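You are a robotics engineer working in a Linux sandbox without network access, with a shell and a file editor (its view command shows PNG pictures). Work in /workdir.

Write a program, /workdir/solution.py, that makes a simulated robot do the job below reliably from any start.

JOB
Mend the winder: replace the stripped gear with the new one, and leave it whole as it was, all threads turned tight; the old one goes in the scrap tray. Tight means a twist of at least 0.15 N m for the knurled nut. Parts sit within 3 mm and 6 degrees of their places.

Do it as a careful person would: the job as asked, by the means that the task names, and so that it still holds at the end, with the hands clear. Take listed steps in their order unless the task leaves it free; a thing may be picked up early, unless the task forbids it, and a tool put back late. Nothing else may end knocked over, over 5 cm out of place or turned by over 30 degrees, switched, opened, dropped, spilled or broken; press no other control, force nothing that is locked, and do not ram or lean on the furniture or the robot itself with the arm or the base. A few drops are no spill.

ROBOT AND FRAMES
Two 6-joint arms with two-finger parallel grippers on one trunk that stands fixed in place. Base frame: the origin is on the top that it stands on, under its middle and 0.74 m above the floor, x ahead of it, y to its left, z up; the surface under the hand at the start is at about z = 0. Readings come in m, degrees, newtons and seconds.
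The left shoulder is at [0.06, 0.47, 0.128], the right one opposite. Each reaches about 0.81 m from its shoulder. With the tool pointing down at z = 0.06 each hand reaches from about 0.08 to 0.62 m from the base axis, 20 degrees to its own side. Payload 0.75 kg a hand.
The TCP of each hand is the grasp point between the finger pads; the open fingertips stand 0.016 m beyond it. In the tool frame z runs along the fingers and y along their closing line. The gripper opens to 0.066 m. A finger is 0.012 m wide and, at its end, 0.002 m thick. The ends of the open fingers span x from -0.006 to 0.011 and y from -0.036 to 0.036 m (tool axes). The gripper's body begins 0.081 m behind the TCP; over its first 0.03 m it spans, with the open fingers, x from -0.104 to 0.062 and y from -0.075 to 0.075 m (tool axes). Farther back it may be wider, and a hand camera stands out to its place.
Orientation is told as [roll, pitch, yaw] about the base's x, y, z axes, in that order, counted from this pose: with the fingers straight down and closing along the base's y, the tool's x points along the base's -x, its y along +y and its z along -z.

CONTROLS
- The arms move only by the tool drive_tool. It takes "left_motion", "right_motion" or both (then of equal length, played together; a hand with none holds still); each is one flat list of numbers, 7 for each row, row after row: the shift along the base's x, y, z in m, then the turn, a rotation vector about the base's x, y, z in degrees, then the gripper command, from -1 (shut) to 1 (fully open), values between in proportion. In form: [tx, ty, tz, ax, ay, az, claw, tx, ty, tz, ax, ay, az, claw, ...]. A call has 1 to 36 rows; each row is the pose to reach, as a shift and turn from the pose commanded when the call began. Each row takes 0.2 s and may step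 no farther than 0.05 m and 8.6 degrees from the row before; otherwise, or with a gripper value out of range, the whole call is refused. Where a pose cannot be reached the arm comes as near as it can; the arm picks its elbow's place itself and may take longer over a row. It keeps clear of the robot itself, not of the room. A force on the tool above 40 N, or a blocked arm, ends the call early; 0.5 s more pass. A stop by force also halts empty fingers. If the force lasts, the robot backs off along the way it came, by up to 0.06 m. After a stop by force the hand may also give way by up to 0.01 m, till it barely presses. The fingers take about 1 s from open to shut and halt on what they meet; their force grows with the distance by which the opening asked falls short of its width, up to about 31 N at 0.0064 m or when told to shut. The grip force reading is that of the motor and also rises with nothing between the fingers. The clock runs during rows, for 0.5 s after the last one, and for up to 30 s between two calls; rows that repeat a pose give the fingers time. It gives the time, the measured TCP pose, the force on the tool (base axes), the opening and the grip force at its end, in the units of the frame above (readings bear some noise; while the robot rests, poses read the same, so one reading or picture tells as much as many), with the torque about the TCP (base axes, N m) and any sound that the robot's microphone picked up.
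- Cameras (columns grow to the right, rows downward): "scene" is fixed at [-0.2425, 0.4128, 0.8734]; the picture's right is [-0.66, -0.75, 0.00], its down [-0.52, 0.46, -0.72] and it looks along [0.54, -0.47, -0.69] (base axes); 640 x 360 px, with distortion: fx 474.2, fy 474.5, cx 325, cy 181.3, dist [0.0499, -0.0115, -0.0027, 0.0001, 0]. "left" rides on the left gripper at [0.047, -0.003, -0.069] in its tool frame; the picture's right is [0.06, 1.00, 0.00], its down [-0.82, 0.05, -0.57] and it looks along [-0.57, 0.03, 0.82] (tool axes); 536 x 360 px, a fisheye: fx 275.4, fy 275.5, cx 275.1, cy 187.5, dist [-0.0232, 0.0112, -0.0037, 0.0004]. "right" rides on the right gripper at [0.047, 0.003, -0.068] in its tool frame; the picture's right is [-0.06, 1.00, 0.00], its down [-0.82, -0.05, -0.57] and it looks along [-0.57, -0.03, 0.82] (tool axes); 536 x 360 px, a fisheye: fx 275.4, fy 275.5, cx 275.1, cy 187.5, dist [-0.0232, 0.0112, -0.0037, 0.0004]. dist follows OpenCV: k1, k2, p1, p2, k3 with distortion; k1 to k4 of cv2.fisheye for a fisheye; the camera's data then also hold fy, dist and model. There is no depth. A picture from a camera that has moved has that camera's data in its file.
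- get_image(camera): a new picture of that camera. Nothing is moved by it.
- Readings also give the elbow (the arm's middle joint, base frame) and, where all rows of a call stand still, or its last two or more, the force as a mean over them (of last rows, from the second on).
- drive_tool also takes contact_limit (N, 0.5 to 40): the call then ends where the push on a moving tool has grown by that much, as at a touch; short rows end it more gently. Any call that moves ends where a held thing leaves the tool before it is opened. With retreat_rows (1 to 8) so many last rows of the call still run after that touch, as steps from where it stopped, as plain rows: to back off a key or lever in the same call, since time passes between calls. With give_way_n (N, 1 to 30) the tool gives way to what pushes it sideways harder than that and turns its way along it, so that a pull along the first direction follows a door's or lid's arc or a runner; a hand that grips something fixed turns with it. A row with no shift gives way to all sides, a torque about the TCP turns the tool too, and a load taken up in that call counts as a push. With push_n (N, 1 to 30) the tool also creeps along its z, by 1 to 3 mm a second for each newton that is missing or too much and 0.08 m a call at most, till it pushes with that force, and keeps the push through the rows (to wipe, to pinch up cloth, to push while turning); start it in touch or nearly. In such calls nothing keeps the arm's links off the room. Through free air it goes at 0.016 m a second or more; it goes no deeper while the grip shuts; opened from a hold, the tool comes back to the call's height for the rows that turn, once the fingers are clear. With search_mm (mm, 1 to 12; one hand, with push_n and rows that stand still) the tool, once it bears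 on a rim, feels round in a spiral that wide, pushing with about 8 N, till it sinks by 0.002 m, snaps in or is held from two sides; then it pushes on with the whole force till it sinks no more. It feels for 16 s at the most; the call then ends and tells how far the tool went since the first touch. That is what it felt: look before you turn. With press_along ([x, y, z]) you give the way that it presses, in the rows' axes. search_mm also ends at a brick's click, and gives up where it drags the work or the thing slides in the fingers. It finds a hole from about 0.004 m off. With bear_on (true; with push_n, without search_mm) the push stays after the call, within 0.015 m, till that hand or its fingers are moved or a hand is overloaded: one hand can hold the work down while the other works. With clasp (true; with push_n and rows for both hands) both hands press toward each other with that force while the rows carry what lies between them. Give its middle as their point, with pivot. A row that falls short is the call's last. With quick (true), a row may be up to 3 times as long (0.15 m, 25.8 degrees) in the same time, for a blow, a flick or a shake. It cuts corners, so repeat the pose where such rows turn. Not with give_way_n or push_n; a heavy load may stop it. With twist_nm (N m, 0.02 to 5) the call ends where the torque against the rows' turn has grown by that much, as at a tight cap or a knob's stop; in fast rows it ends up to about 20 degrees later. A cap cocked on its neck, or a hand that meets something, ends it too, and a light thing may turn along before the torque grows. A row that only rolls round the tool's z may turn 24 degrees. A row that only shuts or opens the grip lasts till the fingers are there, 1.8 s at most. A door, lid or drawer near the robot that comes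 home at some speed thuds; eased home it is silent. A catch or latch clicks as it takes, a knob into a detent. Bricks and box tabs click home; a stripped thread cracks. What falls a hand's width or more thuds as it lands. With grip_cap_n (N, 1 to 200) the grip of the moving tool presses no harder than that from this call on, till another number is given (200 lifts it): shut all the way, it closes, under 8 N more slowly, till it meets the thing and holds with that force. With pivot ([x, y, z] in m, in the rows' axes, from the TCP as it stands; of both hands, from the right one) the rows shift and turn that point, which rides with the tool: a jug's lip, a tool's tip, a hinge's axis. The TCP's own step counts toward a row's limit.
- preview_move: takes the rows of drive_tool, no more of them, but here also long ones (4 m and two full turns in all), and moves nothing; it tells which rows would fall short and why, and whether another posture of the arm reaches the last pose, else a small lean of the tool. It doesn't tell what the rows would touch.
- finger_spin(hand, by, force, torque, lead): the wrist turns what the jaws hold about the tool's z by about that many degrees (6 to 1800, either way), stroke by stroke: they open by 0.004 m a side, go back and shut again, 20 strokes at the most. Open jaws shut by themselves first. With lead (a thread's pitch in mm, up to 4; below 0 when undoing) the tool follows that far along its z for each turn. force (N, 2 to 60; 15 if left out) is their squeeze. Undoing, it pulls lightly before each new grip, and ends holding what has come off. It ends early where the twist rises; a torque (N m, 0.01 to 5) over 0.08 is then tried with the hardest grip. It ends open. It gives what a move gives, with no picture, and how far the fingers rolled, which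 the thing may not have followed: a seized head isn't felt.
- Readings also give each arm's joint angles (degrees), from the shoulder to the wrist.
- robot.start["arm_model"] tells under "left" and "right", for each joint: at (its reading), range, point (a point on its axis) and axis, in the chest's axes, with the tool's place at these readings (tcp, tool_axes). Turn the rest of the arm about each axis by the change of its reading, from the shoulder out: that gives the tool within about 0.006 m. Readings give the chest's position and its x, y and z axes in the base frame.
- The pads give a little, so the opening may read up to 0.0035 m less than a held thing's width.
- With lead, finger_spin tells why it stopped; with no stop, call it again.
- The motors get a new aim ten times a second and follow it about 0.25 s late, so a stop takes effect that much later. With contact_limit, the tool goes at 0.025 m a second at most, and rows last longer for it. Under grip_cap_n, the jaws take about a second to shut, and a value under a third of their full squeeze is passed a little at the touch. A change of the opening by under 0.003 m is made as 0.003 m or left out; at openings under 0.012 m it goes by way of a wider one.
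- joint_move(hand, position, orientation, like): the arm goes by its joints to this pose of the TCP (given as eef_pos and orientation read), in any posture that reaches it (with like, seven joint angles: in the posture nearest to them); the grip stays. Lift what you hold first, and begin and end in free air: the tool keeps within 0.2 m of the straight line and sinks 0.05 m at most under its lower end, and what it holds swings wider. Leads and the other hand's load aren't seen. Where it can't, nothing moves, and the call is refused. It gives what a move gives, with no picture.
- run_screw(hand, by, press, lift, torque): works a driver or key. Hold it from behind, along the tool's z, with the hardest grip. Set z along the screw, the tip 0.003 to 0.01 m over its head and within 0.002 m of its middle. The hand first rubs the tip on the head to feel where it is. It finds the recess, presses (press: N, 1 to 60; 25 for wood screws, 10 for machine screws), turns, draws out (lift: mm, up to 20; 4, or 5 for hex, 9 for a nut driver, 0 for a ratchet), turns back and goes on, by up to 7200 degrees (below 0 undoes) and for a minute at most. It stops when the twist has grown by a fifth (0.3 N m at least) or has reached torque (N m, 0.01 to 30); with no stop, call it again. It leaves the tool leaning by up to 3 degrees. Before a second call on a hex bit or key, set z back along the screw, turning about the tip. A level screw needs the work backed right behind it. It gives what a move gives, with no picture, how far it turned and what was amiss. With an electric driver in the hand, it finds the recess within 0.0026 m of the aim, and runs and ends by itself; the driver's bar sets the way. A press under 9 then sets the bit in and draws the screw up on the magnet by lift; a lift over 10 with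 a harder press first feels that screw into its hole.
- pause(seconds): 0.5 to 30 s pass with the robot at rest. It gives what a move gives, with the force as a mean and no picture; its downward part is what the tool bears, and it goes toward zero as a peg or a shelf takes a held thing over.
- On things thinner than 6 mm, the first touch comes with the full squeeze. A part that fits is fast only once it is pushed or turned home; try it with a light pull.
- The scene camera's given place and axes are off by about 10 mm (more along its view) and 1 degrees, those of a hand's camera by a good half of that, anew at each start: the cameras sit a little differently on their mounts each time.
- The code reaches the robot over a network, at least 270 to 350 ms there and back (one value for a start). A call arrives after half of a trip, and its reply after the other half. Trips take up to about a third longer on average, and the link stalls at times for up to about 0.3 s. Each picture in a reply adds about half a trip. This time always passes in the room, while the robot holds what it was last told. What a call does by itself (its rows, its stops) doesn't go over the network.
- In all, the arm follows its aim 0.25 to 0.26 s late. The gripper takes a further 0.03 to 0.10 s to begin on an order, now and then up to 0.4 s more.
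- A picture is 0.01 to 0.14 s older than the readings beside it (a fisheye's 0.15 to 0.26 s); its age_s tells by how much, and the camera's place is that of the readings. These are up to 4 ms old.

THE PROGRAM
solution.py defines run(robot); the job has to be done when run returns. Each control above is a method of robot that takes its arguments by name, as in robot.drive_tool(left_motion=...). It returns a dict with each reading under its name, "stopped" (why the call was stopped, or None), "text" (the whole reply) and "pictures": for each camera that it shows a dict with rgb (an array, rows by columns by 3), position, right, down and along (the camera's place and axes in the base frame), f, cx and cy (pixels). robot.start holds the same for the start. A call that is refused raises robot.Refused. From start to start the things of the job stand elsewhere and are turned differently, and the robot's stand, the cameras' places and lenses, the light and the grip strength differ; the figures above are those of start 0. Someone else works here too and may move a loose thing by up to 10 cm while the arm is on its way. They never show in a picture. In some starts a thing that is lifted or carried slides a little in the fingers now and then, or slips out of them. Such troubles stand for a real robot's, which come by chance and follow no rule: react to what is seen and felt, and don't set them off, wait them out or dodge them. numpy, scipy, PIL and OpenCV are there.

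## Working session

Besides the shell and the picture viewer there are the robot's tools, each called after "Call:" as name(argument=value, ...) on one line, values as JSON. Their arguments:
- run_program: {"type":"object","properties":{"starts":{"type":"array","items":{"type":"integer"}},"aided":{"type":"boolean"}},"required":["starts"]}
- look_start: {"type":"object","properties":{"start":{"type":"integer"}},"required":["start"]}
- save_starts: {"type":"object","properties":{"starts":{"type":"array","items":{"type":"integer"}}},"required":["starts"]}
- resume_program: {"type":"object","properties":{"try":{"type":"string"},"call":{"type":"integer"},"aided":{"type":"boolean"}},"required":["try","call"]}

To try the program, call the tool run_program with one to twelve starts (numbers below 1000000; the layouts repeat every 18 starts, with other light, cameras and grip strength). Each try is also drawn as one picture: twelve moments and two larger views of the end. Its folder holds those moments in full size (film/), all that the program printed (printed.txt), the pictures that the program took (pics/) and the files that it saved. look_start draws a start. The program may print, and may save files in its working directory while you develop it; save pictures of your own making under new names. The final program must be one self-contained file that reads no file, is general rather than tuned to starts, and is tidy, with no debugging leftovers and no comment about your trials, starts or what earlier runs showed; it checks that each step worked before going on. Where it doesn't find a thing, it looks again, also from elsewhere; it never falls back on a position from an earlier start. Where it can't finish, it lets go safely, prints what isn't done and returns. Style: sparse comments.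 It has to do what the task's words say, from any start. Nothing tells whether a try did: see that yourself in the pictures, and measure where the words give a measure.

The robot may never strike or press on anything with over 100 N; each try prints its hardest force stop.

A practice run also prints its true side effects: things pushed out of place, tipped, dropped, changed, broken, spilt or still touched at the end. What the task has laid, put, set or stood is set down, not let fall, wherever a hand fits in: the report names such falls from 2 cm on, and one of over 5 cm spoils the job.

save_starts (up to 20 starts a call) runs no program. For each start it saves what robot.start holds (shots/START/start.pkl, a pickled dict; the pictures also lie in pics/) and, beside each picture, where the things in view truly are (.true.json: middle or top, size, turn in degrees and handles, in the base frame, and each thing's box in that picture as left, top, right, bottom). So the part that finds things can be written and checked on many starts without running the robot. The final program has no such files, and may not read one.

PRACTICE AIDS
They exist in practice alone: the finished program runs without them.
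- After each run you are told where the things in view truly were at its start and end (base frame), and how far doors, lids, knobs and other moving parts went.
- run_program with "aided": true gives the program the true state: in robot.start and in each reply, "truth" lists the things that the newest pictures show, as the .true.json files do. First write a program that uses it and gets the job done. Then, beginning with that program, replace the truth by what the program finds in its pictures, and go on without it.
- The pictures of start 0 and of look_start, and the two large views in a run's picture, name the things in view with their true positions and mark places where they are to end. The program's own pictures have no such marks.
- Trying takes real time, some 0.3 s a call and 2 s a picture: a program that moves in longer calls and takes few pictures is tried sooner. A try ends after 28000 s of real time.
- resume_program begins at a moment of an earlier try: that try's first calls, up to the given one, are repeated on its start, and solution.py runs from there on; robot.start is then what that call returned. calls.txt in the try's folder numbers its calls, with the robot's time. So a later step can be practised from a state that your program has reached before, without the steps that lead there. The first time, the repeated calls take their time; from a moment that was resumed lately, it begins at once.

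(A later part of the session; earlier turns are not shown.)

```bash
cd /workdir && sed -n 620,1130p solution.py
```

```text
FIXED, LAID, MOUNTED, HELD, TUMBLED = (slack(*s) for s in (
    (0, 0, 0, 0), (4, 0.5, 0.7, 4), (0.5, 3, 1.5, 3), (1.5, 1.5, 2, 2), (10, 12, 10, 10)))
PAD = np.array([0, 0, 8 * MM])
NUT_HEIGHT = 13.8
OVERTURNED = pose(UP * NUT_HEIGHT * MM, TOOL_DOWN)


class Grip:
    """A place for the finger pads on a part: x, height and yaw, what the shut fingers read there, and their spare room."""

    def __init__(self, x, z, yaw, width, room=18):
        self.T, self.width, self.opening = flat(x * MM, 0, z * MM, yaw * DEG), width * MM, (width + room) * MM

    def hand(self, yaw=0.0, lean=0.0):
        return self.T @ flat(yaw=yaw) @ pitched(-lean) @ pose(R=TOOL_DOWN) @ pose(-PAD)


class Part:
    """
    home: its place on the winder. period: the turn after which it looks the same, 0 if it is round.
    grip: where it is held when upright; handle: where it is held to be stood up again.
    mouths: its heights on the way home at which a shaft, pin, stud or tooth has to enter.
    tilts: the ways it can lie, each a turn about x and y and a height; the first is upright.
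    """

    def __init__(self, name, solids, home=(0, 0, 0), period=0, grip=None, handle=None, mouths=(), tilts=((0, 0, 0),)):
        self.name, self.solids, self.period, self.grip, self.handle = name, solids, period * DEG, grip, handle
        self.home, self.mouths = pose(np.array(home) * MM), np.array(mouths) * MM
        self.cloud = np.vstack([solid.cloud() for solid in solids])
        self.cog = next((solid for solid in solids if isinstance(solid, Cog)), None)
        self.rests = [raised(self.grounded(pose(R=turn([x * DEG, 0, 0])) @ pitched(y * DEG)), z * MM) for x, y, z in tilts]
        self.seated = self.fallen = False
        self.strokes_out = self.spins = 0
        self.place(None, None, FIXED)

    def grounded(self, T):
        return raised(T, -apply(T, self.cloud)[:, 2].min())

    def place(self, parent, T, loose):
        """parent carries the part (None is the table); loose is how far T may be off, in the parent's axes."""
        self.parent, self.T, self.slack, self.lost = parent, T, loose, T is None


def tray(colour, x0, x1, y, foot, floor, top, wall):
    walls = [((x0, -y), (x1, wall - y)), ((x0, y - wall), (x1, y)), ((x0, -y), (x0 + wall, y)), ((x1 - wall, -y), (x1, y))]
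    return [Box(colour, (x0, -y, foot), (x1, y, floor), edges=False)] + [Box(colour, (*a, foot), (*b, top)) for a, b in walls]


def make_parts():
    body = [Box(SLATE, (-134.4, -59.6, 3.5), (134.4, 59.6, 17.2)), *tray(CREAM, -120, 90, 51.5, 17.2, 18, 44, 3),
            Round(GREY, -55, 0, 18, 26, 36, edges=False), Round(GREY, -55, 0, 20, 43.5, 11.8), Round(GREY, -55, 0, 20, 78.5, 6.7),
            Round(GREY, 41, 0, 18, 26, 16, edges=False), Round(GREY, 41, 0, 20, 43, 9.5), Round(GREY, 41, 0, 20, 70, 5.8),
            Round(STEEL, 3, 0, 10, 41, 3), Round(STEEL, 115, 30, 17, 98, 1.5, edges=False),
            Box(STEEL, (113, 20, 98), (117, 40, 117), edges=False)]
    for x, y in ((77, -33), (-106, 33)):
        body += [Round(CREAM, x, y, 10, 43.9, 7), Round(STEEL, x, y, 40, 61, 3)]
    cover = [Box(CREAM, (-105, -51.5, 0), (105, 51.5, 4.9)), Box(CREAM, (4.5, -29.6, 3), (15.3, 29.6, 21), edges=False),
             *(Bore(CREAM, x, y, 4.9, r) for x, y, r in ((-40.1, 0, 7.7), (56, 0, 6.8), (92, -33, 3.7), (-90.6, 33, 3.7)))]
    crank = [Round(RED, 0, 0, 0, 22, 11.8), Box(RED, (-49, -6.9, 14), (0, 6.9, 20)), Round(WOOD, -49.2, 0, 20.5, 51, 8.7)]
    cone = [Round(GREEN, 0, 0, 0, 15, 12, edges=False), Round(GREEN, 0, 0, 15, 18, 29.9), Round(GREEN, 0, 0, 18, 94, 19.8, 14.5)]
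    leaning = [(x, 0, z) for z, tilts in ((0, (0, -14, 14, -28, 28, -42, 42)), (44, (0, -25, 25))) for x in tilts]
    any_way = [(x, y, 0) for y, step in ((0, 45), (-45, 60), (45, 60), (-90, 360), (90, 360)) for x in range(0, 360, step)]

    def nut(name, x, y):
        return Part(name, [Round(GOLD, 0, 0, 0, NUT_HEIGHT, 13.1)], (x, y, 49), 0, Grip(0, 12, 0, 24.4, 17), Grip(0, 7, 0, 24.4),
                    [61], [(0, y, 0) for y in (0, 45, 90)])

    def gear(name, colour):
        solids = [Cog(colour, 8, 22), Round(colour, 0, 0, 8, 25, 9), Bore(colour, 0, 0, 25, 4.2)]
        return Part(name, solids, (3, 0, 18), 0, Grip(0, 19, 0, 16.6), Grip(0, 4, 0, 46.5), [70, 41, 26],
                    [(0, y, 0) for y in (0, 131, 180)])

    return [
        Part("winder", body, period=360, tilts=[(0, 0, 3.5)]),
        Part("cone", cone, (41, 0, 56), 0, Grip(0, 61, 0, 33.6, 24), Grip(0, 61, 0, 33.6, 24), [70],
             [(0, y, 0) for y in (0, 40, 70, 101, 130, 180)]),
        Part("crank", crank, (-55, 0, 64), 360, Grip(0, 11, 180, 22.7), Grip(-49.2, 38, 0, 16.4), [78.5],
             [(0, -19, 0), (180, 26, 0), *any_way]),
        nut("cone nut", 77, -33),
        nut("crank nut", -106, 33),
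        Part("cover", cover, (-15, 0, 44), 360, Grip(9.9, 16, 90, 11.2), None, [78.5, 70, 61], leaning + [(0, -11, 0), (0, 11, 0)]),
        gear("old gear", ORANGE),
        gear("new gear", WHITE),
        Part("scrap tray", tray(RED, -65, 65, 55, 0, 4, 35, 4), period=180),
        Part("spares tray", tray(BLUE, -60, 60, 60, 0, 4, 14, 4), period=90)]


# ---------------------------------------------------------------- arms

JOINTS = [0, 1, 3, 4, 5, 6]
LOWEST, HIGHEST = np.array([[-170, -100, 15, -100, 20, -168], [170, 68, 175, 100, 120, 168]]) * DEG
OPEN = 0.066


def read_pose(reply, side):
    R = Rotation.from_euler("xyz", reply[side + "_orientation"], degrees=True).as_matrix()
    return pose(reply[side + "_eef_pos"], R @ TOOL_DOWN)


def hand_cloud(opening):
    """Points on the fingers (their tips first), the camera and the gripper's body, in the tool frame."""
    y = min(opening, OPEN) / MM / 2
    levels = (((-6, 8), 1, 16), ((-7, 12), 6, -3), ((-10, 17), 12, -22), ((-12, 22), 26, -34), ((-13, 25), 40, -45))
    points = [(x, side * (y + out), z) for xs, out, z in levels for x in xs for side in (-1, 1)]
    points += [(x, y, -55) for x in (30, 65) for y in (-18, 18)]
    points += [(x, y, -81) for x in range(-100, 61, 32) for y in (-60, -20, 20, 60)]
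    points += [(x, y, z) for x in (-60, 60) for y in (-50, 50) for z in (-130, -200)]
    return np.array(points) * MM


class Arm:
    """One arm. Its joints read q and truly stand at q + bias; they are told aim, and sag and stick short of it."""

    def __init__(self, robot, side):
        self.robot, self.side = robot, side
        start = robot.start
        model, chest = start["arm_model"][side], np.array(start["chest position"])
        self.signs = np.r_[np.ones(5), np.sign(np.dot(model["axis"][6], model["tool_axes"][2]))]
        self.zero = np.array(model["at"])[JOINTS] * DEG * self.signs
        self.points = np.array(model["point"])[JOINTS] + chest
        self.axes = unit(np.array(model["axis"])[JOINTS]) * self.signs[:, None]
        u, _, vt = np.linalg.svd(np.array(model["tool_axes"]).T)
        self.tool = pose(model["tcp"] + chest, u @ vt)
        self.shoulder = self.points[1]
        self.length = norm(self.points[2] - self.points[1]) + norm(self.points[4] - self.points[2])
        self.wrist = norm(self.tool[:3, 3] - self.points[4])
        self.bias, self.snapped = np.zeros(6), False
        self.take(start)
        self.reckon()
        self.mount = inv(read_pose(start, side)) @ View(start["pictures"][side]).told
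        self.seen_at, self.opening, self.white = self.q, self.gap, None
        self.rest = hand_pose((0.3, 0.95 * self.shoulder[1], 0.28), 0)

    # ------------------------------------------------------------ geometry

    def chain(self, q):
        T, points, axes = np.eye(4), [], []
        for p, a, angle in zip(self.points, self.axes, q - self.zero):
            points.append(apply(T, p))
            axes.append(T[:3, :3] @ a)
            R = turn(a * angle)
            T = T @ pose(p - R @ p, R)
        return T @ self.tool, np.array(points), np.array(axes)

    def forward(self, q):
        return self.chain(q)[0]

    def jacobian(self, q):
        T, points, axes = self.chain(q)
        return T, np.vstack([np.cross(axes, T[:3, 3] - points).T, axes.T])

    def solve(self, goal, q):
        for _ in range(25):
            T, J = self.jacobian(q)
            step = np.linalg.solve(J.T @ J + 2e-5 * np.eye(6), J.T @ gap_between(goal, T))
            q = q + step * min(1, 0.3 / max(norm(step), 1e-9))
            if norm(step) < 1e-4:
                break
        return q

    @property
    def hand(self):
        return self.forward(self.q + self.bias)

    def wrist_at(self, T):
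        return T[:3, 3] - self.wrist * T[:3, 2]

    def spare_reach(self, T):
        return self.length - norm(self.wrist_at(T) - self.shoulder)

    def bearing(self, p):
        return np.arctan2(p[..., 1] - self.shoulder[1], p[..., 0] - self.shoulder[0])

    def roll_at(self, T):
        return wrap(self.bearing(T[:3, 3]) - hand_yaw(T))

    def can_reach(self, T):
        if self.spare_reach(T) < 3 * MM:
            return False
        q = self.solve(T, np.array([self.bearing(self.wrist_at(T)), 0.3, 1.5, 0, 1.3, self.roll_at(T)]))
        return is_near(self.forward(q), T, MM, DEG) and (q > LOWEST).all() and (q < HIGHEST).all()

    def within_reach(self, T, margin=4 * MM):
        out = self.wrist_at(T) - self.shoulder
        most = np.sqrt((self.length - margin) ** 2 - out[2] ** 2)
        return shifted(T, out * LEVEL * min(0, most / norm(out[:2]) - 1))

    def leaning(self, T, margin=7 * MM):
        """The pose, with the fingers tipped outward by up to 4 degrees if it takes that to reach it."""
        hinge = flat(*apply(T, PAD), self.bearing(T[:3, 3]))
        lean = np.clip((margin - self.spare_reach(T)) / (0.9 * self.wrist), 0, 4 * DEG)
        return hinge @ pitched(-lean) @ inv(hinge) @ T

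    def between(self, start, goal, pace):
        """Even steps from pose to pose, turning the way that keeps the wrist's roll in its range."""
        sweep = wrap(self.bearing(goal[:3, 3]) - self.bearing(start[:3, 3])) - self.roll_at(goal) + self.roll_at(start)
        shift, yaw, lean = goal[:3, 3] - start[:3, 3], hand_yaw(start), lean_of(start)
        tip = lean_of(goal) - lean
        n = int(np.ceil(max(norm(shift) / pace, norm(tip + UP * sweep) / (7.2 * DEG), 1e-6)))
        return [nudged(hand_pose(start[:3, 3] + t * shift, yaw + t * sweep), np.r_[ORIGIN, lean + t * tip])
                for t in np.linspace(0, 1, n + 1)]

    def by_wrist(self, goal, point, level=0.0):
        """The goal, tipped a little about a point of the hand so that the stiff big joints need not turn back."""
        pivot, wrist = apply(goal, point), self.wrist_at(self.hand)
        stem = self.wrist_at(goal) - pivot
        if norm((wrist - pivot - stem) * LEVEL) > 3.5 * MM or norm(lean_of(goal)) > 10 * DEG:
            return goal
        new = (wrist - pivot) * LEVEL
        new[2] = np.sqrt(stem @ stem - new @ new)
        R = turn(np.cross(unit(stem), unit(new)))
        rise = wrist[2] - pivot[2] - new[2]
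        return pose(pivot + R @ (goal[:3, 3] - pivot) + UP * rise * (abs(rise) < level), R @ goal[:3, :3])

    # ------------------------------------------------------------ soft joints

    def give(self, q):
        """How far each joint sags under the arm's weight, and how far it trails its command while it moves."""
        T, points, axes = self.chain(q)
        levers, hand = np.cross(axes, UP), T[:3, 3] - points[4]
        upper, fore = (points[2] - points[1]) @ levers[1], (points[4] - points[2]) @ levers[1]
        load = fore + 0.74 * upper + 0.13 * hand @ levers[1]
        sag = [0, 0.45 - 3.47 * load, -0.18 - 1.46 * (fore + 0.64 * hand @ levers[1]), *(-2.4 * levers[3:5] @ hand), 0]
        return np.array(sag) * DEG, np.array([0.2, 2.05 * load - 0.12, 0.44, 0.08, 0.05, 0.35]) * DEG

    def take(self, reply):
        """Note a reply's readings; the pose is read more finely than the joints, so it refines them."""
        side, self.stopped = self.side, reply.get("stopped")
        if "out of reach" in reply.get("text", ""):
            self.stopped = self.stopped or f"the {side} hand fell short"
        q = np.array(reply[side + "_joint angles"])[JOINTS] * DEG * self.signs
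        T, J = self.jacobian(q)
        w = 1 / np.array([0.1 * MM] * 3 + [0.06 * DEG] * 3) ** 2
        error = gap_between(read_pose(reply, side), T)
        self.q = q + np.linalg.solve((J.T * w) @ J + np.eye(6) / (0.08 * DEG) ** 2, (J.T * w) @ error)
        self.gap = reply[side + "_finger_gap"]
        self.borne = reply.get(side + "_mean force", reply[side + "_wrist_force"])[2]
        self.snapped |= "snap" in str(reply.get("heard"))

    def reckon(self):
        """Guess where the command lies after a call that set it by itself."""
        self.aim, self.unsure = self.q + self.give(self.q)[0], np.diag(slack(4, 6, 0.8, 0.8) ** 2)
        self.command = self.forward(self.aim)

    def learn(self, start, path):
        """After a move through free air, what the hand missed its goal by tells where the command really lies."""
        moved = np.abs(np.diff([start, *path[:-1], self.q], axis=0)).sum(0)
        T, J = self.jacobian(self.q)
        self.unsure = self.unsure + (J * (0.003 * moved) ** 2) @ J.T
        error = gap_between(T, self.forward(path[-1]))
        if (np.abs(error) > 2 * np.sqrt(np.diag(self.unsure)) + slack(8, 10, 3, 4)).any():
            self.unsure = self.unsure + np.diag((error / 2) ** 2)
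            raise Setback(f"the {self.side} hand was held up on its way")
        sticking = np.where(moved > np.array([0.3, 0.3, 0.3, -1, -1, 0.3]) * DEG, 0.22 * DEG, 2 * DEG)
        gain = self.unsure @ np.linalg.inv(self.unsure + (J * sticking ** 2) @ J.T + np.diag(slack(0.5, 0.5, 0.1, 0.1) ** 2))
        self.command, self.unsure = nudged(self.command, gain @ error), self.unsure - gain @ self.unsure
        self.aim = self.solve(self.command, self.aim)

    # ------------------------------------------------------------ moves

    def drive(self, rows, **options):
        """rows: shifts and turns from the present command, each with an opening. False if a twist ended it."""
        motion = [round(float(v), 5) for d, gap in rows for v in (*d[:3], *d[3:] / DEG, 2 * min(gap, OPEN) / OPEN - 1)]
        try:
            self.take(self.robot.drive_tool(**{self.side + "_motion": motion}, **options))
        except self.robot.Refused as why:
            self.stopped, options = str(why), {}
        self.opening, self.command = rows[-1][1], nudged(self.command, rows[-1][0])
        if self.stopped:
            self.reckon()
            if "twist_nm" not in options:
                raise Setback(self.stopped)
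        return not self.stopped

    def send(self, aims, opening=None, **options):
        """Drive through joint commands, a row for each or more where one would be too long."""
        opening, poses = self.opening if opening is None else opening, [self.command]
        for aim in aims:
            last = poses[-1]
            d = gap_between(self.forward(aim), last)
            n = int(np.ceil(max(norm(d[:3]) / 0.048, norm(d[3:]) / (8.4 * DEG), 1e-6)))
            poses += [nudged(last, d * k / n) for k in range(1, n + 1)]
        self.aim = aims[-1]
        while len(poses) > 1:
            steps = [gap_between(T, self.command) for T in poses[1:37]]
            n = next((k for k, d in enumerate(steps) if norm(d[3:]) > 170 * DEG), len(steps))
            self.drive([(d, opening) for d in steps[:n]], **options)
            poses = poses[n:]

    def move(self, *goals, pace=0.03, free=True, **options):
        """Along straight lines through the goals, each joint told ahead by its sag and friction; free: it touches nothing."""
        path, T, start = [self.q], self.hand, self.q
        for goal in goals:
            d = gap_between(goal, T)
            n = int(np.ceil(max(norm(d[:3]) / pace, norm(d[3:]) / (7.5 * DEG), 1e-6)))
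            for k in range(1, n + 1):
                path.append(self.solve(self.within_reach(nudged(T, d * k / n), MM), path[-1] + self.bias) - self.bias)
            T = goal
        q, way, aims = start, np.zeros(6), []
        for step in path[1:]:
            sag, friction = self.give(step)
            going = np.abs(step - q) > 0.04 * DEG
            way, q = np.where(going, np.sign(step - q), way), np.where(going, step, q)
            aims.append(q + sag + way * friction)
        self.send(aims + aims[-1:] * 2 + ([q + sag] if free else []), **options)
        if free:
            self.learn(start, path[1:])

    def rise(self, height, pace=0.02, free=False):
        self.move(self.within_reach(self.leaning(raised(self.hand, height), 3 * MM), 2 * MM), pace=pace, free=free)

    def glide(self, goal, point=ORIGIN, pace=0.008, **options):
        self.move(self.by_wrist(goal, point), pace=pace, **options)

    def align(self, goal, point, close=1.2 * MM, free=True):
        """Edge a point of the hand up to a nearby goal unless it is as close as it can be set; gives how far off it was."""
        miss, twist = apply(goal, point) - apply(self.hand, point), gap_between(goal, self.hand)[3:]
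        if norm(miss) > 15 * MM or norm(twist) > 12 * DEG:
            raise Setback("the work has shifted")
        if norm(miss[:2]) > close or abs(miss[2]) > 2 * MM or norm(twist) > 1.8 * DEG:
            self.move(self.by_wrist(goal, point, 1.5 * MM), pace=0.008, free=free)
        return norm(miss * [1, 1, 0.5])

    def jaws(self, opening):
        self.send([self.aim], opening)

    def relax(self):
        self.send([self.q + self.give(self.q)[0]] * 2)

    def roll(self, *steps, **options):
        """Steps about and along the wrist's own axis: each a reading for its roll, an opening and a depth."""
        axis, rows, last = self.command[:3, 2], [], self.aim[5]
        for angle, opening, depth in steps:
            n = max(1, int(np.ceil(abs(angle - last) / (23 * DEG))))
            rows += [(np.r_[axis * depth, axis * (a - self.aim[5])], opening) for a in np.linspace(last, angle, n + 1)[1:]]
            last = angle
        done = self.drive(rows, **options)
        if done:
            self.aim = self.solve(self.command, np.r_[self.aim[:5], last])
        return done

    def spin(self, torque):
        """Screw down what lies between the fingers; True if the twist reached the torque."""
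        try:
            self.take(self.robot.finger_spin(hand=self.side, by=720, force=20, torque=torque, lead=1))
        except self.robot.Refused as why:
            raise Setback(str(why)) from None
        self.reckon()
        self.opening = self.gap
        return "rose to the torque" in str(self.stopped)


# ---------------------------------------------------------------- what is where

TIP = pose((0, 0, 0.014))
PLAY = np.array([1 * MM, 1 * MM, 0.5 * DEG])
GUESSES = np.array([(7, 0), (-7, 0), (0, 5), (0, -5)]) * MM
FINE, NEAR, WIDE, WIDEST = (3.5, 3, 2.5), (8, 5, 3, 2.5), (14, 10, 7, 5, 3, 2.5), (20, 16, 14, 10, 7, 5, 3, 2.5)


class Table:
    """Which cells of the table top the cameras have seen bare."""

    cell = 5 * MM
    grid = lattice((-0.1, -0.7), (0.7, 0.7), cell)

    def __init__(self):
        self.bare, self.taken = np.zeros((2, *self.grid.shape[:2]), bool)

    def note(self, view, cam, scene):
        light = view.raw[..., 2]
        plain = (view.misfit(TABLE, view.raw) < 12) & (np.abs(light - cv2.medianBlur(light, 5)) < 0.04)
        plain &= cv2.morphologyEx(light, cv2.MORPH_GRADIENT, np.ones((3, 3))) < 0.13
        plain, seen = view.tones_at(cam, self.grid, cv2.blur(plain.astype(np.float32), (3, 3)))
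        ways = apply(inv(cam), self.grid)
        seen = ndimage.binary_erosion(seen, iterations=2) & (np.linalg.norm(ways, axis=2) < 1.6 * cam[2, 3])
        uncovered = cast(cam, unit(ways.reshape(-1, 3)), scene)[1].reshape(seen.shape) == TABLE
        self.bare |= seen & uncovered & (plain > 0.5)
        self.taken = (self.taken | seen & (plain < 0.5)) & ndimage.binary_erosion(uncovered, iterations=3, border_value=1)

    def cells(self, points):
        index = np.round((points[..., :2] - self.grid[0, 0, :2]) / self.cell).astype(int)
        return tuple(np.moveaxis(index.clip(0, np.array(self.bare.shape) - 1), -1, 0))

    def may_hold(self, points):
        """Where a fallen part is worth seeking: off the trunk's foot and the clutter."""
        clutter = ndimage.binary_closing(ndimage.binary_opening(self.taken), iterations=4)
        return ~clutter[self.cells(points)] & (np.hypot(points[..., 0], points[..., 1]) > 0.07) & (points[..., 0] > 0)

    def heights(self, clouds, margin, clutter=0.04):
        """The height of whatever stands within the margin of each cell; what was not seen bare counts as low clutter."""
        top = np.where(self.bare & ~self.taken, 0.0, clutter)
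        for cloud in clouds:
            np.maximum.at(top, self.cells(cloud), np.maximum(cloud[:, 2], MM))
        return ndimage.maximum_filter(top, 2 * round(margin / self.cell) + 1)

    def depths(self, points, heights):
        """How far each point lies under the top of things."""
        return heights[self.cells(points)] - points[..., 2]


class World:
    """Keeps the arms' joint errors and the parts' poses in step with the hand cameras' pictures."""

    def __init__(self, robot):
        self.robot, self.table = robot, Table()
        self.arms = self.left, self.right = Arm(robot, "left"), Arm(robot, "right")
        self.parts = make_parts()
        (self.winder, self.cone, self.crank, self.cone_nut, self.crank_nut, self.cover,
         self.old, self.new, self.scrap, self.spares) = self.parts
        self.nuts = self.cone_nut, self.crank_nut
        for part in self.parts[1:7]:
            self.seat(part, 0)
        # Covariance of each arm's joint and camera errors, and of the x, y and yaw of the winder and of its cover on it.
        one = np.r_[np.array([1.5, 1.5, 1.5, 2.5, 3, 2.5]) * DEG, 0.7 * MM, 0.7 * MM, 0.5 * DEG, 0.5 * DEG]
        self.doubt = np.diag(np.r_[one, one, 0, 0, 0, 0.2 * PLAY] ** 2)

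    def seat(self, part, yaw):
        turns = part is self.crank or bool(part.cog)
        part.place(self.winder, flat(*part.home[:3, 3], yaw * turns), slack(0.3, 0.5, 0, 2) * turns)
        part.seated = True

    def where(self, thing):
        if thing is None:
            return np.eye(4)
        return thing.hand if isinstance(thing, Arm) else self.where(thing.parent) @ thing.T

    def cloud(self, part):
        return apply(self.where(part), part.cloud)

    def lose(self, part):
        if part is not self.winder:
            part.place(None, self.where(part), TUMBLED)
            part.seated, part.fallen = False, part.grip is not None
        part.lost = True

    def known(self, *without):
        if self.winder.T is None:
            return []
        return [part for part in self.parts if (part is self.winder or not part.lost)
                and part not in without and part.parent not in without]

    def scene(self, *without):
        return [(self.where(part), part.solids) for part in self.known(*without)]

    def clouds(self, *without):
        return [self.cloud(part) for part in self.known(*without)]

    def held(self, arm):
        return next((part for part in self.parts if part.parent is arm), None)

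    def blinded(self, arm):
        """The cover, when held, fills nearly all of the hand's picture."""
        return self.cover.parent is arm

    def jolt(self, shift=2 * MM, twist=1 * DEG):
        """The winder stands loose and may have moved by about this much; so may its cover while no nut holds it."""
        play = 0.4 * PLAY * (not any(nut.seated for nut in self.nuts))
        self.doubt = self.doubt + np.diag(np.r_[np.zeros(20), shift, shift, twist, play] ** 2)

    # ------------------------------------------------------------ looking

    def picture(self, arm):
        view = View(self.robot.get_image(camera=arm.side)["pictures"][arm.side], arm.white)
        if arm.white is None:
            mount = find_mount(view, arm.mount, arm.gap)
            if mount is None:
                raise Setback(f"the {arm.side} camera does not show its fingers clearly")
            arm.mount = mount
        hide_fingers(view, arm.mount, arm.gap)
        if arm.white is None:
            view.white = arm.white = view.table_tone(arm.hand @ arm.mount)
        return view

    def find_teeth(self, arm, view, gear):
        play = np.clip(3 * gear.slack[0], 1.5 * MM, 7 * MM)
        T, clear = tooth_phase(view, arm.hand @ arm.mount, self.where(gear), gear.cog, self.scene(), play)
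        gear.cog.edges = clear > 0.025
        if gear.cog.edges:
            gear.T = inv(self.where(gear.parent)) @ T
        return gear.cog.edges

    def fit(self, arm, view, wanted, reaches, aside=(0, 0)):
        """Fit arm, winder and loose parts to a picture. Gives each part's share of edges found, and a way to adopt the fit."""
        if wanted[0].cog and self.find_teeth(arm, view, wanted[0]):
            reaches = FINE
        known, own = self.known(), slice(0, 6) if arm is self.left else slice(10, 16)
        loose = [part for part in wanted if part.slack.any()]
        prior = np.diag(np.concatenate([np.zeros(26)] + [part.slack[part.slack > 0] for part in loose]) ** 2)
        prior[:26, :26] = self.doubt
        prior[own, own] += np.eye(6) * (0.08 * DEG + min(0.012 * np.abs(arm.q - arm.seen_at)[:3].sum(), 0.5 * DEG)) ** 2
        prior[20:23, 20:23] += np.diag([0.2 * MM, 0.2 * MM, 0.1 * DEG]) ** 2
        information = np.linalg.inv(prior)
        arms_before, before = [(a.bias, a.mount) for a in self.arms], {part: part.T for part in known}

        def put(x):
            for a, (bias, mount), y in zip(self.arms, arms_before, (x[:10], x[10:20])):
                a.bias = bias + y[:6]
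                a.mount = nudged(TIP, np.r_[y[6:8], 0, y[8:10], 0]) @ inv(TIP) @ mount
            for part, y in ((self.winder, x[20:23]), (self.cover, x[23:26]))[:1 + self.cover.seated]:
                part.T = nudged(before[part], np.r_[y[:2], 0, 0, 0, y[2]])
            k = 26
            for part in loose:
                d, free = np.zeros(6), part.slack > 0
                d[free], k = x[k:k + free.sum()], k + free.sum()
                part.T = nudged(before[part], d)
            hand = arm.hand
            return hand @ arm.mount, [hand @ part.T if part.parent is arm else self.where(part) for part in known]

        def adopt(parts_only=False):
            put(np.r_[0 * x[:26], x[26:]] if parts_only else x)
```

```bash
cd /workdir && sed -n 1130,1430p solution.py
```

```text
            put(np.r_[0 * x[:26], x[26:]] if parts_only else x)
            if self.winder in shares:
                self.doubt, arm.seen_at = np.linalg.inv(H)[:26, :26], arm.q

        x = np.zeros(len(prior))
        x[20:22] = self.winder.T[:2, :2] @ aside
        for reach in reaches:
            edges = Edges(view, put(x)[0], self.scene(), [known.index(part) for part in wanted], reach)
            x, H = robust_step(lambda y: edges.offsets(view, *put(y)), x, information, 0.25 * reach, edges.found)
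        good, shares = edges.found & (np.abs(edges.offsets(view, *put(x))) < 1.2), {}
        for part in wanted:
            mine = np.isin(edges.owner, [i for i, p in enumerate(known) if part in (p, p.parent)])
            if mine.sum() >= 10:
                shares[part] = np.average(good[mine], weights=np.where(edges.faint & ~good, 0.4, 1)[mine])
        put(0 * x)
        return shares, adopt

    def match(self, arm, view, wanted, tries, least=0.5):
        """Fit as many of the wanted parts as the picture bears out, from several guesses if need be; gives those."""
        needs = {self.winder: 0.7 if self.blinded(arm) else least, self.cover: 0.5 if self.cover.parent else 0.7}
        while wanted:
            fits = []
            for reaches, aside in [(reaches, (0, 0)) for reaches in tries] + [(NEAR, aside) for aside in GUESSES]:
                shares, adopt = self.fit(arm, view, wanted, reaches, aside)
                astray = [part for part, share in shares.items() if share < needs.get(part, 0.5)]
                merit = shares.get(self.winder, 0 if any(aside) else 1) - 0.1 * any(aside)
                fits.append((merit, astray, shares, adopt))
                if max(fit[0] for fit in fits) > 0.75 and (merit > 0.75 and not astray or len(fits) >= len(tries)):
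                    break
            _, astray, shares, adopt = max(fits, key=lambda fit: fit[0] - (self.winder in fit[1]) - 0.1 * len(fit[1]))
            if not astray:
                adopt()
                return set(shares)
            wanted = [part for part in wanted if part not in astray and part.parent not in astray]
        return set()

    def look(self, arm, view, *parts, tries=None, least=0.5):
        """Bring the scene in line with a picture; gives the parts that it shows where they were expected."""
        tries = tries or ((WIDE, NEAR) if np.abs(arm.q - arm.seen_at).max() > 15 * DEG else (NEAR, WIDE))
        wanted = [part for part in self.known() if part in (self.winder, *parts) or part.parent in (self.winder, arm)]
        seen = self.match(arm, view, [part for part in wanted if not part.cog], tries, least)
        for gear in wanted:
            if gear.cog and gear in (*parts, self.held(arm)) and (self.match(arm, view, [gear], tries) or gear.cog.edges):
                seen.add(gear)
        return seen

    # ------------------------------------------------------------ seeking

    def patch(self, arm, view, part, span):
        cam = arm.hand @ arm.mount
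        centre = cam[:3, 3] if part.T is None else self.cloud(part).mean(0)
        if span:
            centre = centre * LEVEL + UP * min(part.cloud[:, 2].mean(), 0.03)
        thing = [(np.eye(4), part.solids)] + [(p.T, p.solids) for p in self.parts if p.parent is part]
        return Search(view, cam, self.scene(part), thing, centre, span, self.table.may_hold if span and part.fallen else None)

    def yaws(self, part, rest):
        """The turns at which to seek a part; the two that look much alike end for end keep to their last one."""
        if part in (self.winder, self.cover) and part.T is not None:
            return yaw_of(self.where(part)) + np.arange(-60, 61, 15) * DEG
        return np.arange(0, part.period or (2 * np.pi if abs(rest[2, 2]) < 0.99 else 0.1), 15 * DEG)

    def search_winder(self, arm, view, span):
        winder, before, doubt = self.winder, self.winder.T, self.doubt
        T, fit = self.patch(arm, view, winder, span).best(winder.rests[0], self.yaws(winder, winder.rests[0]))
        if fit > 0.12:
            winder.T = T
            self.jolt(0.05, 10 * DEG)
            if winder in self.look(arm, view, tries=(WIDE, NEAR), least=0.6):
                winder.lost = False
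                return True
        winder.T, self.doubt = before, doubt
        return False

    def trial(self, arm, view, part):
        """Fit a guessed pose of a part alone, the first time from afar; gives its share of edges found."""
        for reaches in (WIDE, NEAR):
            shares, adopt = self.fit(arm, view, [part], reaches)
            adopt(parts_only=True)
        return shares.get(part, 0)

    def search(self, arm, view, part, span):
        """Seek a part anywhere within the span of its last place, or of the camera if it has none."""
        if part is self.winder:
            return self.search_winder(arm, view, span)
        patch, before, lost = self.patch(arm, view, part, span), (part.parent, part.T, part.slack), part.lost
        axis = self.where(part)[:3, 2] if part in self.nuts else ORIGIN
        guesses = [(*patch.best(rest, self.yaws(part, rest)), None, TUMBLED if part.fallen else 1.5 * LAID)
                   for rest in (part.rests if part.fallen else part.rests[:1])]
        if part.fallen:
            home = raised(part.home, min(part.strokes_out, 6) * MM)
            guesses.append((home, patch.evidence(self.winder.T @ home)[1], self.winder, MOUNTED))
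        guesses = [guess for guess in guesses if guess[1] > 0.12]
        guesses.sort(key=lambda guess: -guess[1] * patch.evidence(self.where(guess[2]) @ guess[0])[0])
        best, found = 0, None
        for T, fit, parent, loose in guesses[:8]:
            part.place(parent, T, loose)
            share = self.trial(arm, view, part)
            if share < 0.5:
                part.T = T
            explained, agreed = patch.evidence(self.where(part))
            score = explained * (0.3 + share) * (1.15 if tilt_of(part.T) < 10 * DEG else 1)
            if score > best and share + agreed > 1.15:
                best, found = score, (parent, part.T, loose)
        part.place(*(found or before))
        if not found:
            part.lost = lost
            return False
        T = inv(self.winder.T) @ self.where(part)
        if part.fallen and norm((T - part.home)[:2, 3]) < 6 * MM and tilt_of(T) < 10 * DEG:
            part.place(self.winder, T, MOUNTED)
        if self.where(part)[:3, 2] @ axis < 0:  # A nut's two faces look the same.
            part.T = part.T @ OVERTURNED
        self.look(arm, view, part, tries=(WIDE, NEAR))
        return True

    def shows_colours(self, arm, view, part):
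        return self.patch(arm, view, part, 0).evidence(self.where(part))[1] > 0.4

    def see(self, arm, part, mounted=False):
        """Look at a part, and at the winder if the part is on it or meant for it; what has moved is sought nearby."""
        view = self.picture(arm)
        seen = self.look(arm, view, part)
        if (mounted or part.parent is self.winder) and self.winder not in seen and not self.blinded(arm):
            if not self.search(arm, view, self.winder, 0.12):
                self.lose(self.winder)
                return False
            seen = self.look(arm, view, part)
        if part in seen:
            return True
        if part.parent is arm:
            part.slack = 4 * HELD
            seen, part.slack = self.look(arm, view, part, tries=(WIDEST, WIDE)), HELD
            return part in seen or part.fallen and self.shows_colours(arm, view, part)
        found = self.shows_colours(arm, view, part) if part.parent else self.search(arm, view, part, 0.12)
        if not found:
            self.lose(part)
        return found

    def check(self, arm, part, mounted=False):
        if not self.see(arm, part, mounted):
            raise Setback(f"the {'winder' if self.winder.lost else part.name} is not where it should be")


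# ---------------------------------------------------------------- choosing grips and places

TURNS = np.arange(-180, 180, 15) * DEG
SWING = 160 * DEG
MARGIN = 15 * MM
TOPPLED = 33 * DEG
BULK = np.array([(50, 0, -81), (-88, 0, -81), *((x, y, -81) for x in (-25, 0, 25) for y in (-69, 69))]) * MM


def off_axis(points, axis=ORIGIN):
    """How near the points come to an upright axis: the trunk's, or a shoulder's."""
    return np.hypot(*(points - axis)[:, :2].T).min()


class Planner(World):
    def __init__(self, robot):
        super().__init__(robot)
        self.busy, self.failed_grips, self.cover_room = set(self.arms), [], []
        self.own_stand = self.work_stand = None

    def choose_stand(self):
        """Where the winder is to stand for the nuts: a little nearer if one is at the very end of both arms' reach."""
        def spare(T):
            return min(max(arm.spare_reach(hand_pose(apply(T @ nut.home, UP * 22 * MM), 0)) for arm in self.arms) for nut in self.nuts)

        best = self.winder.T
        blocked = ndimage.binary_opening(self.table.taken) | (self.table.heights(self.clouds(self.winder), MARGIN, 0) > 0)
        for distance, wanted in ((45 * MM, 25 * MM), (90 * MM, 10 * MM)):
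            if spare(best) < wanted:
                stands = [shifted(self.winder.T, turn(UP * yaw)[0] * distance) for yaw in TURNS]
                best = max([best] + [T for T in stands if not blocked[self.table.cells(apply(T, self.winder.cloud))].any()], key=spare)
        return best

    def search_winder(self, arm, view, span):
        """If someone has set the winder elsewhere, that is its place from now on."""
        before, found = self.winder.T, super().search_winder(arm, view, span)
        if found and self.own_stand is not None and not is_near(before, self.winder.T, 28 * MM, np.pi):
            self.own_stand, self.work_stand = shifted(self.own_stand, (self.winder.T - before)[:3, 3]), self.choose_stand()
        return found

    def skyline(self, arm, margin=MARGIN):
        foot = Round(GREY, *arm.shoulder[:2] / MM, 0, 190, 80)
        return self.table.heights([*self.clouds(arm), foot.cloud()], margin)

    def levels(self, way, points, heights):
        """The heights at which a way clears what lies under it, with no dip between."""
        levels = np.array([T[2, 3] for T in way])
        needed = levels + [self.table.depths(apply(T, points), heights).max() + MARGIN for T in way]
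        needed = np.maximum(ndimage.maximum_filter1d(needed, 3), levels)
        return np.minimum(np.maximum.accumulate(needed), np.maximum.accumulate(needed[::-1])[::-1])

    def best_stance(self, arm, part, options, opening, rise):
        """Of options (a cost, a hand's pose, a result) the least crowded and stretched one that the arm can take and rise from."""
        heights, points = self.table.heights(self.clouds(part), 10 * MM, 0), hand_cloud(opening)

        def cost(H):
            depths = self.table.depths(apply(H, points), heights)
            return (0.5 * max(0, depths[:4].max()) + 3 * max(0, depths[4:].max() + 8 * MM)
                    + max(0, 25 * MM - arm.spare_reach(raised(H, rise))) + 0.1 * max(0, abs(arm.roll_at(H)) - SWING)
                    + 8 * max(0, 45 * MM - off_axis(apply(H, BULK)), 120 * MM - off_axis(apply(H, BULK[2:]), arm.shoulder))
                    + 0.03 * sum(is_near(H, G, 20 * MM, 12 * DEG) for G in self.failed_grips))

        for total, H, result in sorted(((c + cost(H), H, result) for c, H, result in options), key=lambda option: option[0]):
            if arm.can_reach(arm.leaning(raised(H, rise))):
                return total, result
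        return np.inf, None

    def choose_seat(self, arm, part, goal, hand):
        """The cost and the turn with which a part, held so, is best brought to a goal."""
        yaws = [0] if part.period else np.arange(part.cog.teeth) * 2 * np.pi / part.cog.teeth if part.cog else TURNS
        hands = [goal @ flat(yaw=yaw) @ hand for yaw in yaws]
        options = [(0.005 * abs(arm.roll_at(H)), H, yaw) for H, yaw in zip(hands, yaws)]
        return self.best_stance(arm, part, options, part.grip.opening, part.mouths[0] + 4 * MM - goal[2, 3])

    def upright_grips(self, arm, part, lean):
        T = self.where(part)
        liked = arm.bearing(T[:3, 3])
        if part.parent is self.winder:
            liked = liked - SWING if part in self.nuts else yaw_of(self.winder.T) + np.pi
        yaws = [0] if part is self.crank else [0, np.pi] if part.period else liked - yaw_of(T) + TURNS
        # Held a little off its middle, the cover leaves the camera a view of the winder past its edge.
        ahead = np.clip(56 * MM - arm.mount[0, 3], 0, 16 * MM) * (part is self.cover and part.parent is None)
        hands = [part.grip.hand(yaw, lean) @ flat(ahead) for yaw in yaws]
        return [(0.01 * abs(wrap(hand_yaw(T @ hand) - liked)) + 0.05 * lean, T @ hand, hand) for hand in hands]

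    def righting_grips(self, part):
        """Grips with the jaws level and the hand leaning so that it can stand the part up with the least lean after."""
        T, options = self.where(part), []
        for yaw in np.arctan2(T[2, 1], T[2, 0]) + TURNS:
            for lean in np.arange(-180, 180, 5) * DEG if abs((T @ part.handle.hand(yaw))[2, 1]) < 0.12 else ():
                hand = part.handle.hand(yaw, lean)
                if norm(lean_of(T @ hand)) < min(43 * DEG, tilt_of(T) / 2):
                    options.append((0.1 * abs(lean) + 0.1 * abs((T @ hand)[2, 1]), T @ hand, hand))
        return options

    def choose_grip(self, part, goal):
        """The arm, the grip and the hand's pose on a part, and whether the part can go to its goal so."""
        T, choices = self.where(part), []
        upright = tilt_of(T) < TOPPLED or part.handle is None
        grip, rise = part.grip if upright else part.handle, max(part.mouths[0] + 4 * MM - T[2, 3], 0) if part.parent else 20 * MM
        for arm in self.arms:
            for lean in np.array([0, 8, 16, 23, 30] if upright and part.cog else [0]) * DEG:
                options = self.upright_grips(arm, part, lean) if upright else self.righting_grips(part)
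                cost, hand = self.best_stance(arm, part, options, grip.opening, rise)
                if hand is not None:
                    onward = self.choose_seat(arm, part, goal, hand)[0] if upright and goal is not None else np.inf
                    cost += onward if onward < 0.15 else 0.15 + 0.1 * self.choose_spot(arm, part, hand)[0]
                    cost += 0.005 * (arm not in self.busy) + 0.003 * (arm is self.left)
                    choices.append((cost, arm, grip, hand, onward < 0.15))
        if not choices:
            raise Setback(f"the {part.name} is out of reach")
        return min(choices, key=lambda choice: choice[0])[1:]

    def lyings(self, part, hand):
        """The ways to lay a held part, each with a cost: upright, or as nearly so as the hand's lean allows."""
        lean = lean_of(part.rests[0] @ hand)
        for short in {max(0, norm(lean) - most * DEG) for most in (67, 55, 42, 33)}:
            lying = part.grounded(pose(R=turn(-unit(lean) * short)) @ part.rests[0])
            for yaw in TURNS[::1 if part.period else 2]:
                yield 0.6 * short, flat(yaw=yaw) @ lying

    def choose_spot(self, arm, part, hand, also_taken=()):
        """The cost of, and a bare place for, laying a part near the winder: by a low way, in easy reach, with room for the hand."""
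        clouds = self.clouds(part, arm, *[p for p in (self.cone, self.crank) if p.parent is self.winder])
        heights = self.table.heights(clouds, MARGIN)
        crowded = self.table.heights([*clouds, *also_taken, apply(self.work_stand, self.winder.cloud)], 10 * MM)
        room = ndimage.distance_transform_edt(crowded == 0) * self.table.cell
        start, home = self.where(part), self.winder.T @ part.home
        spots = self.table.grid[::3, ::3].reshape(-1, 3)
        spots = spots[room[self.table.cells(spots)] > 0]
        outline = np.vstack([part.cloud, apply(hand, hand_cloud(part.grip.opening + 10 * MM)[:4])])
        by_trunk = np.maximum(0.24 - np.linalg.norm(spots, axis=1), 0)
        cramped = by_trunk + np.maximum(np.linalg.norm(spots - arm.shoulder * LEVEL, axis=1) - 0.42, 0)
        choices = []
        for extra, lying in self.lyings(part, hand):
            H, prints = lying @ hand, np.unique(np.round(apply(lying, outline) * LEVEL, 2), axis=0)
            clear = room[self.table.cells(spots[:, None] + prints)].min(1)
            out = np.linalg.norm((spots + arm.wrist_at(H) - arm.shoulder)[:, :2], axis=1)
            roll = wrap(arm.bearing(spots + H[:3, 3]) - hand_yaw(H))
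            cost = (extra + np.linalg.norm(spots - home[:3, 3], axis=1) + 6 * np.maximum(25 * MM - clear, 0)
                    + 3 * np.maximum(np.abs(out - 0.38) - 0.11, 0) + 0.02 * abs(wrap(hand_yaw(H) - hand_yaw(start @ hand)))
                    + 0.3 * np.maximum(np.abs(roll) - 130 * DEG, 0) + by_trunk + 3 * (extra > 0) * cramped)
            choices += [(cost[k], shifted(lying, spots[k])) for k in np.flatnonzero(clear > 0)]
        best, points = (2.0, None), np.vstack([hand_cloud(part.grip.opening), apply(inv(hand), part.cloud)])
        for cost, T in sorted(choices, key=lambda choice: choice[0]):
            G = T @ hand
            if cost > best[0]:
                break
            crowding = self.table.depths(apply(G, hand_cloud(part.grip.opening + 10 * MM)[4:]), heights).max()
            if crowding < -8 * MM and arm.spare_reach(G) > 25 * MM:
                way = arm.between(start @ hand, G, 0.03)
                climb = self.levels(way, points, heights).max() - way[0][2, 3] - max(0, part.mouths[0] - start[2, 3])
                gaps = [off_axis(apply(H, points)) for H in way]
                cost += 3 * max(0, climb - 20 * MM) + 10 * max(0, min(gaps[0], 60 * MM) - min(gaps))
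                if cost < best[0] and arm.can_reach(G):
                    best = cost, T
        return best
```

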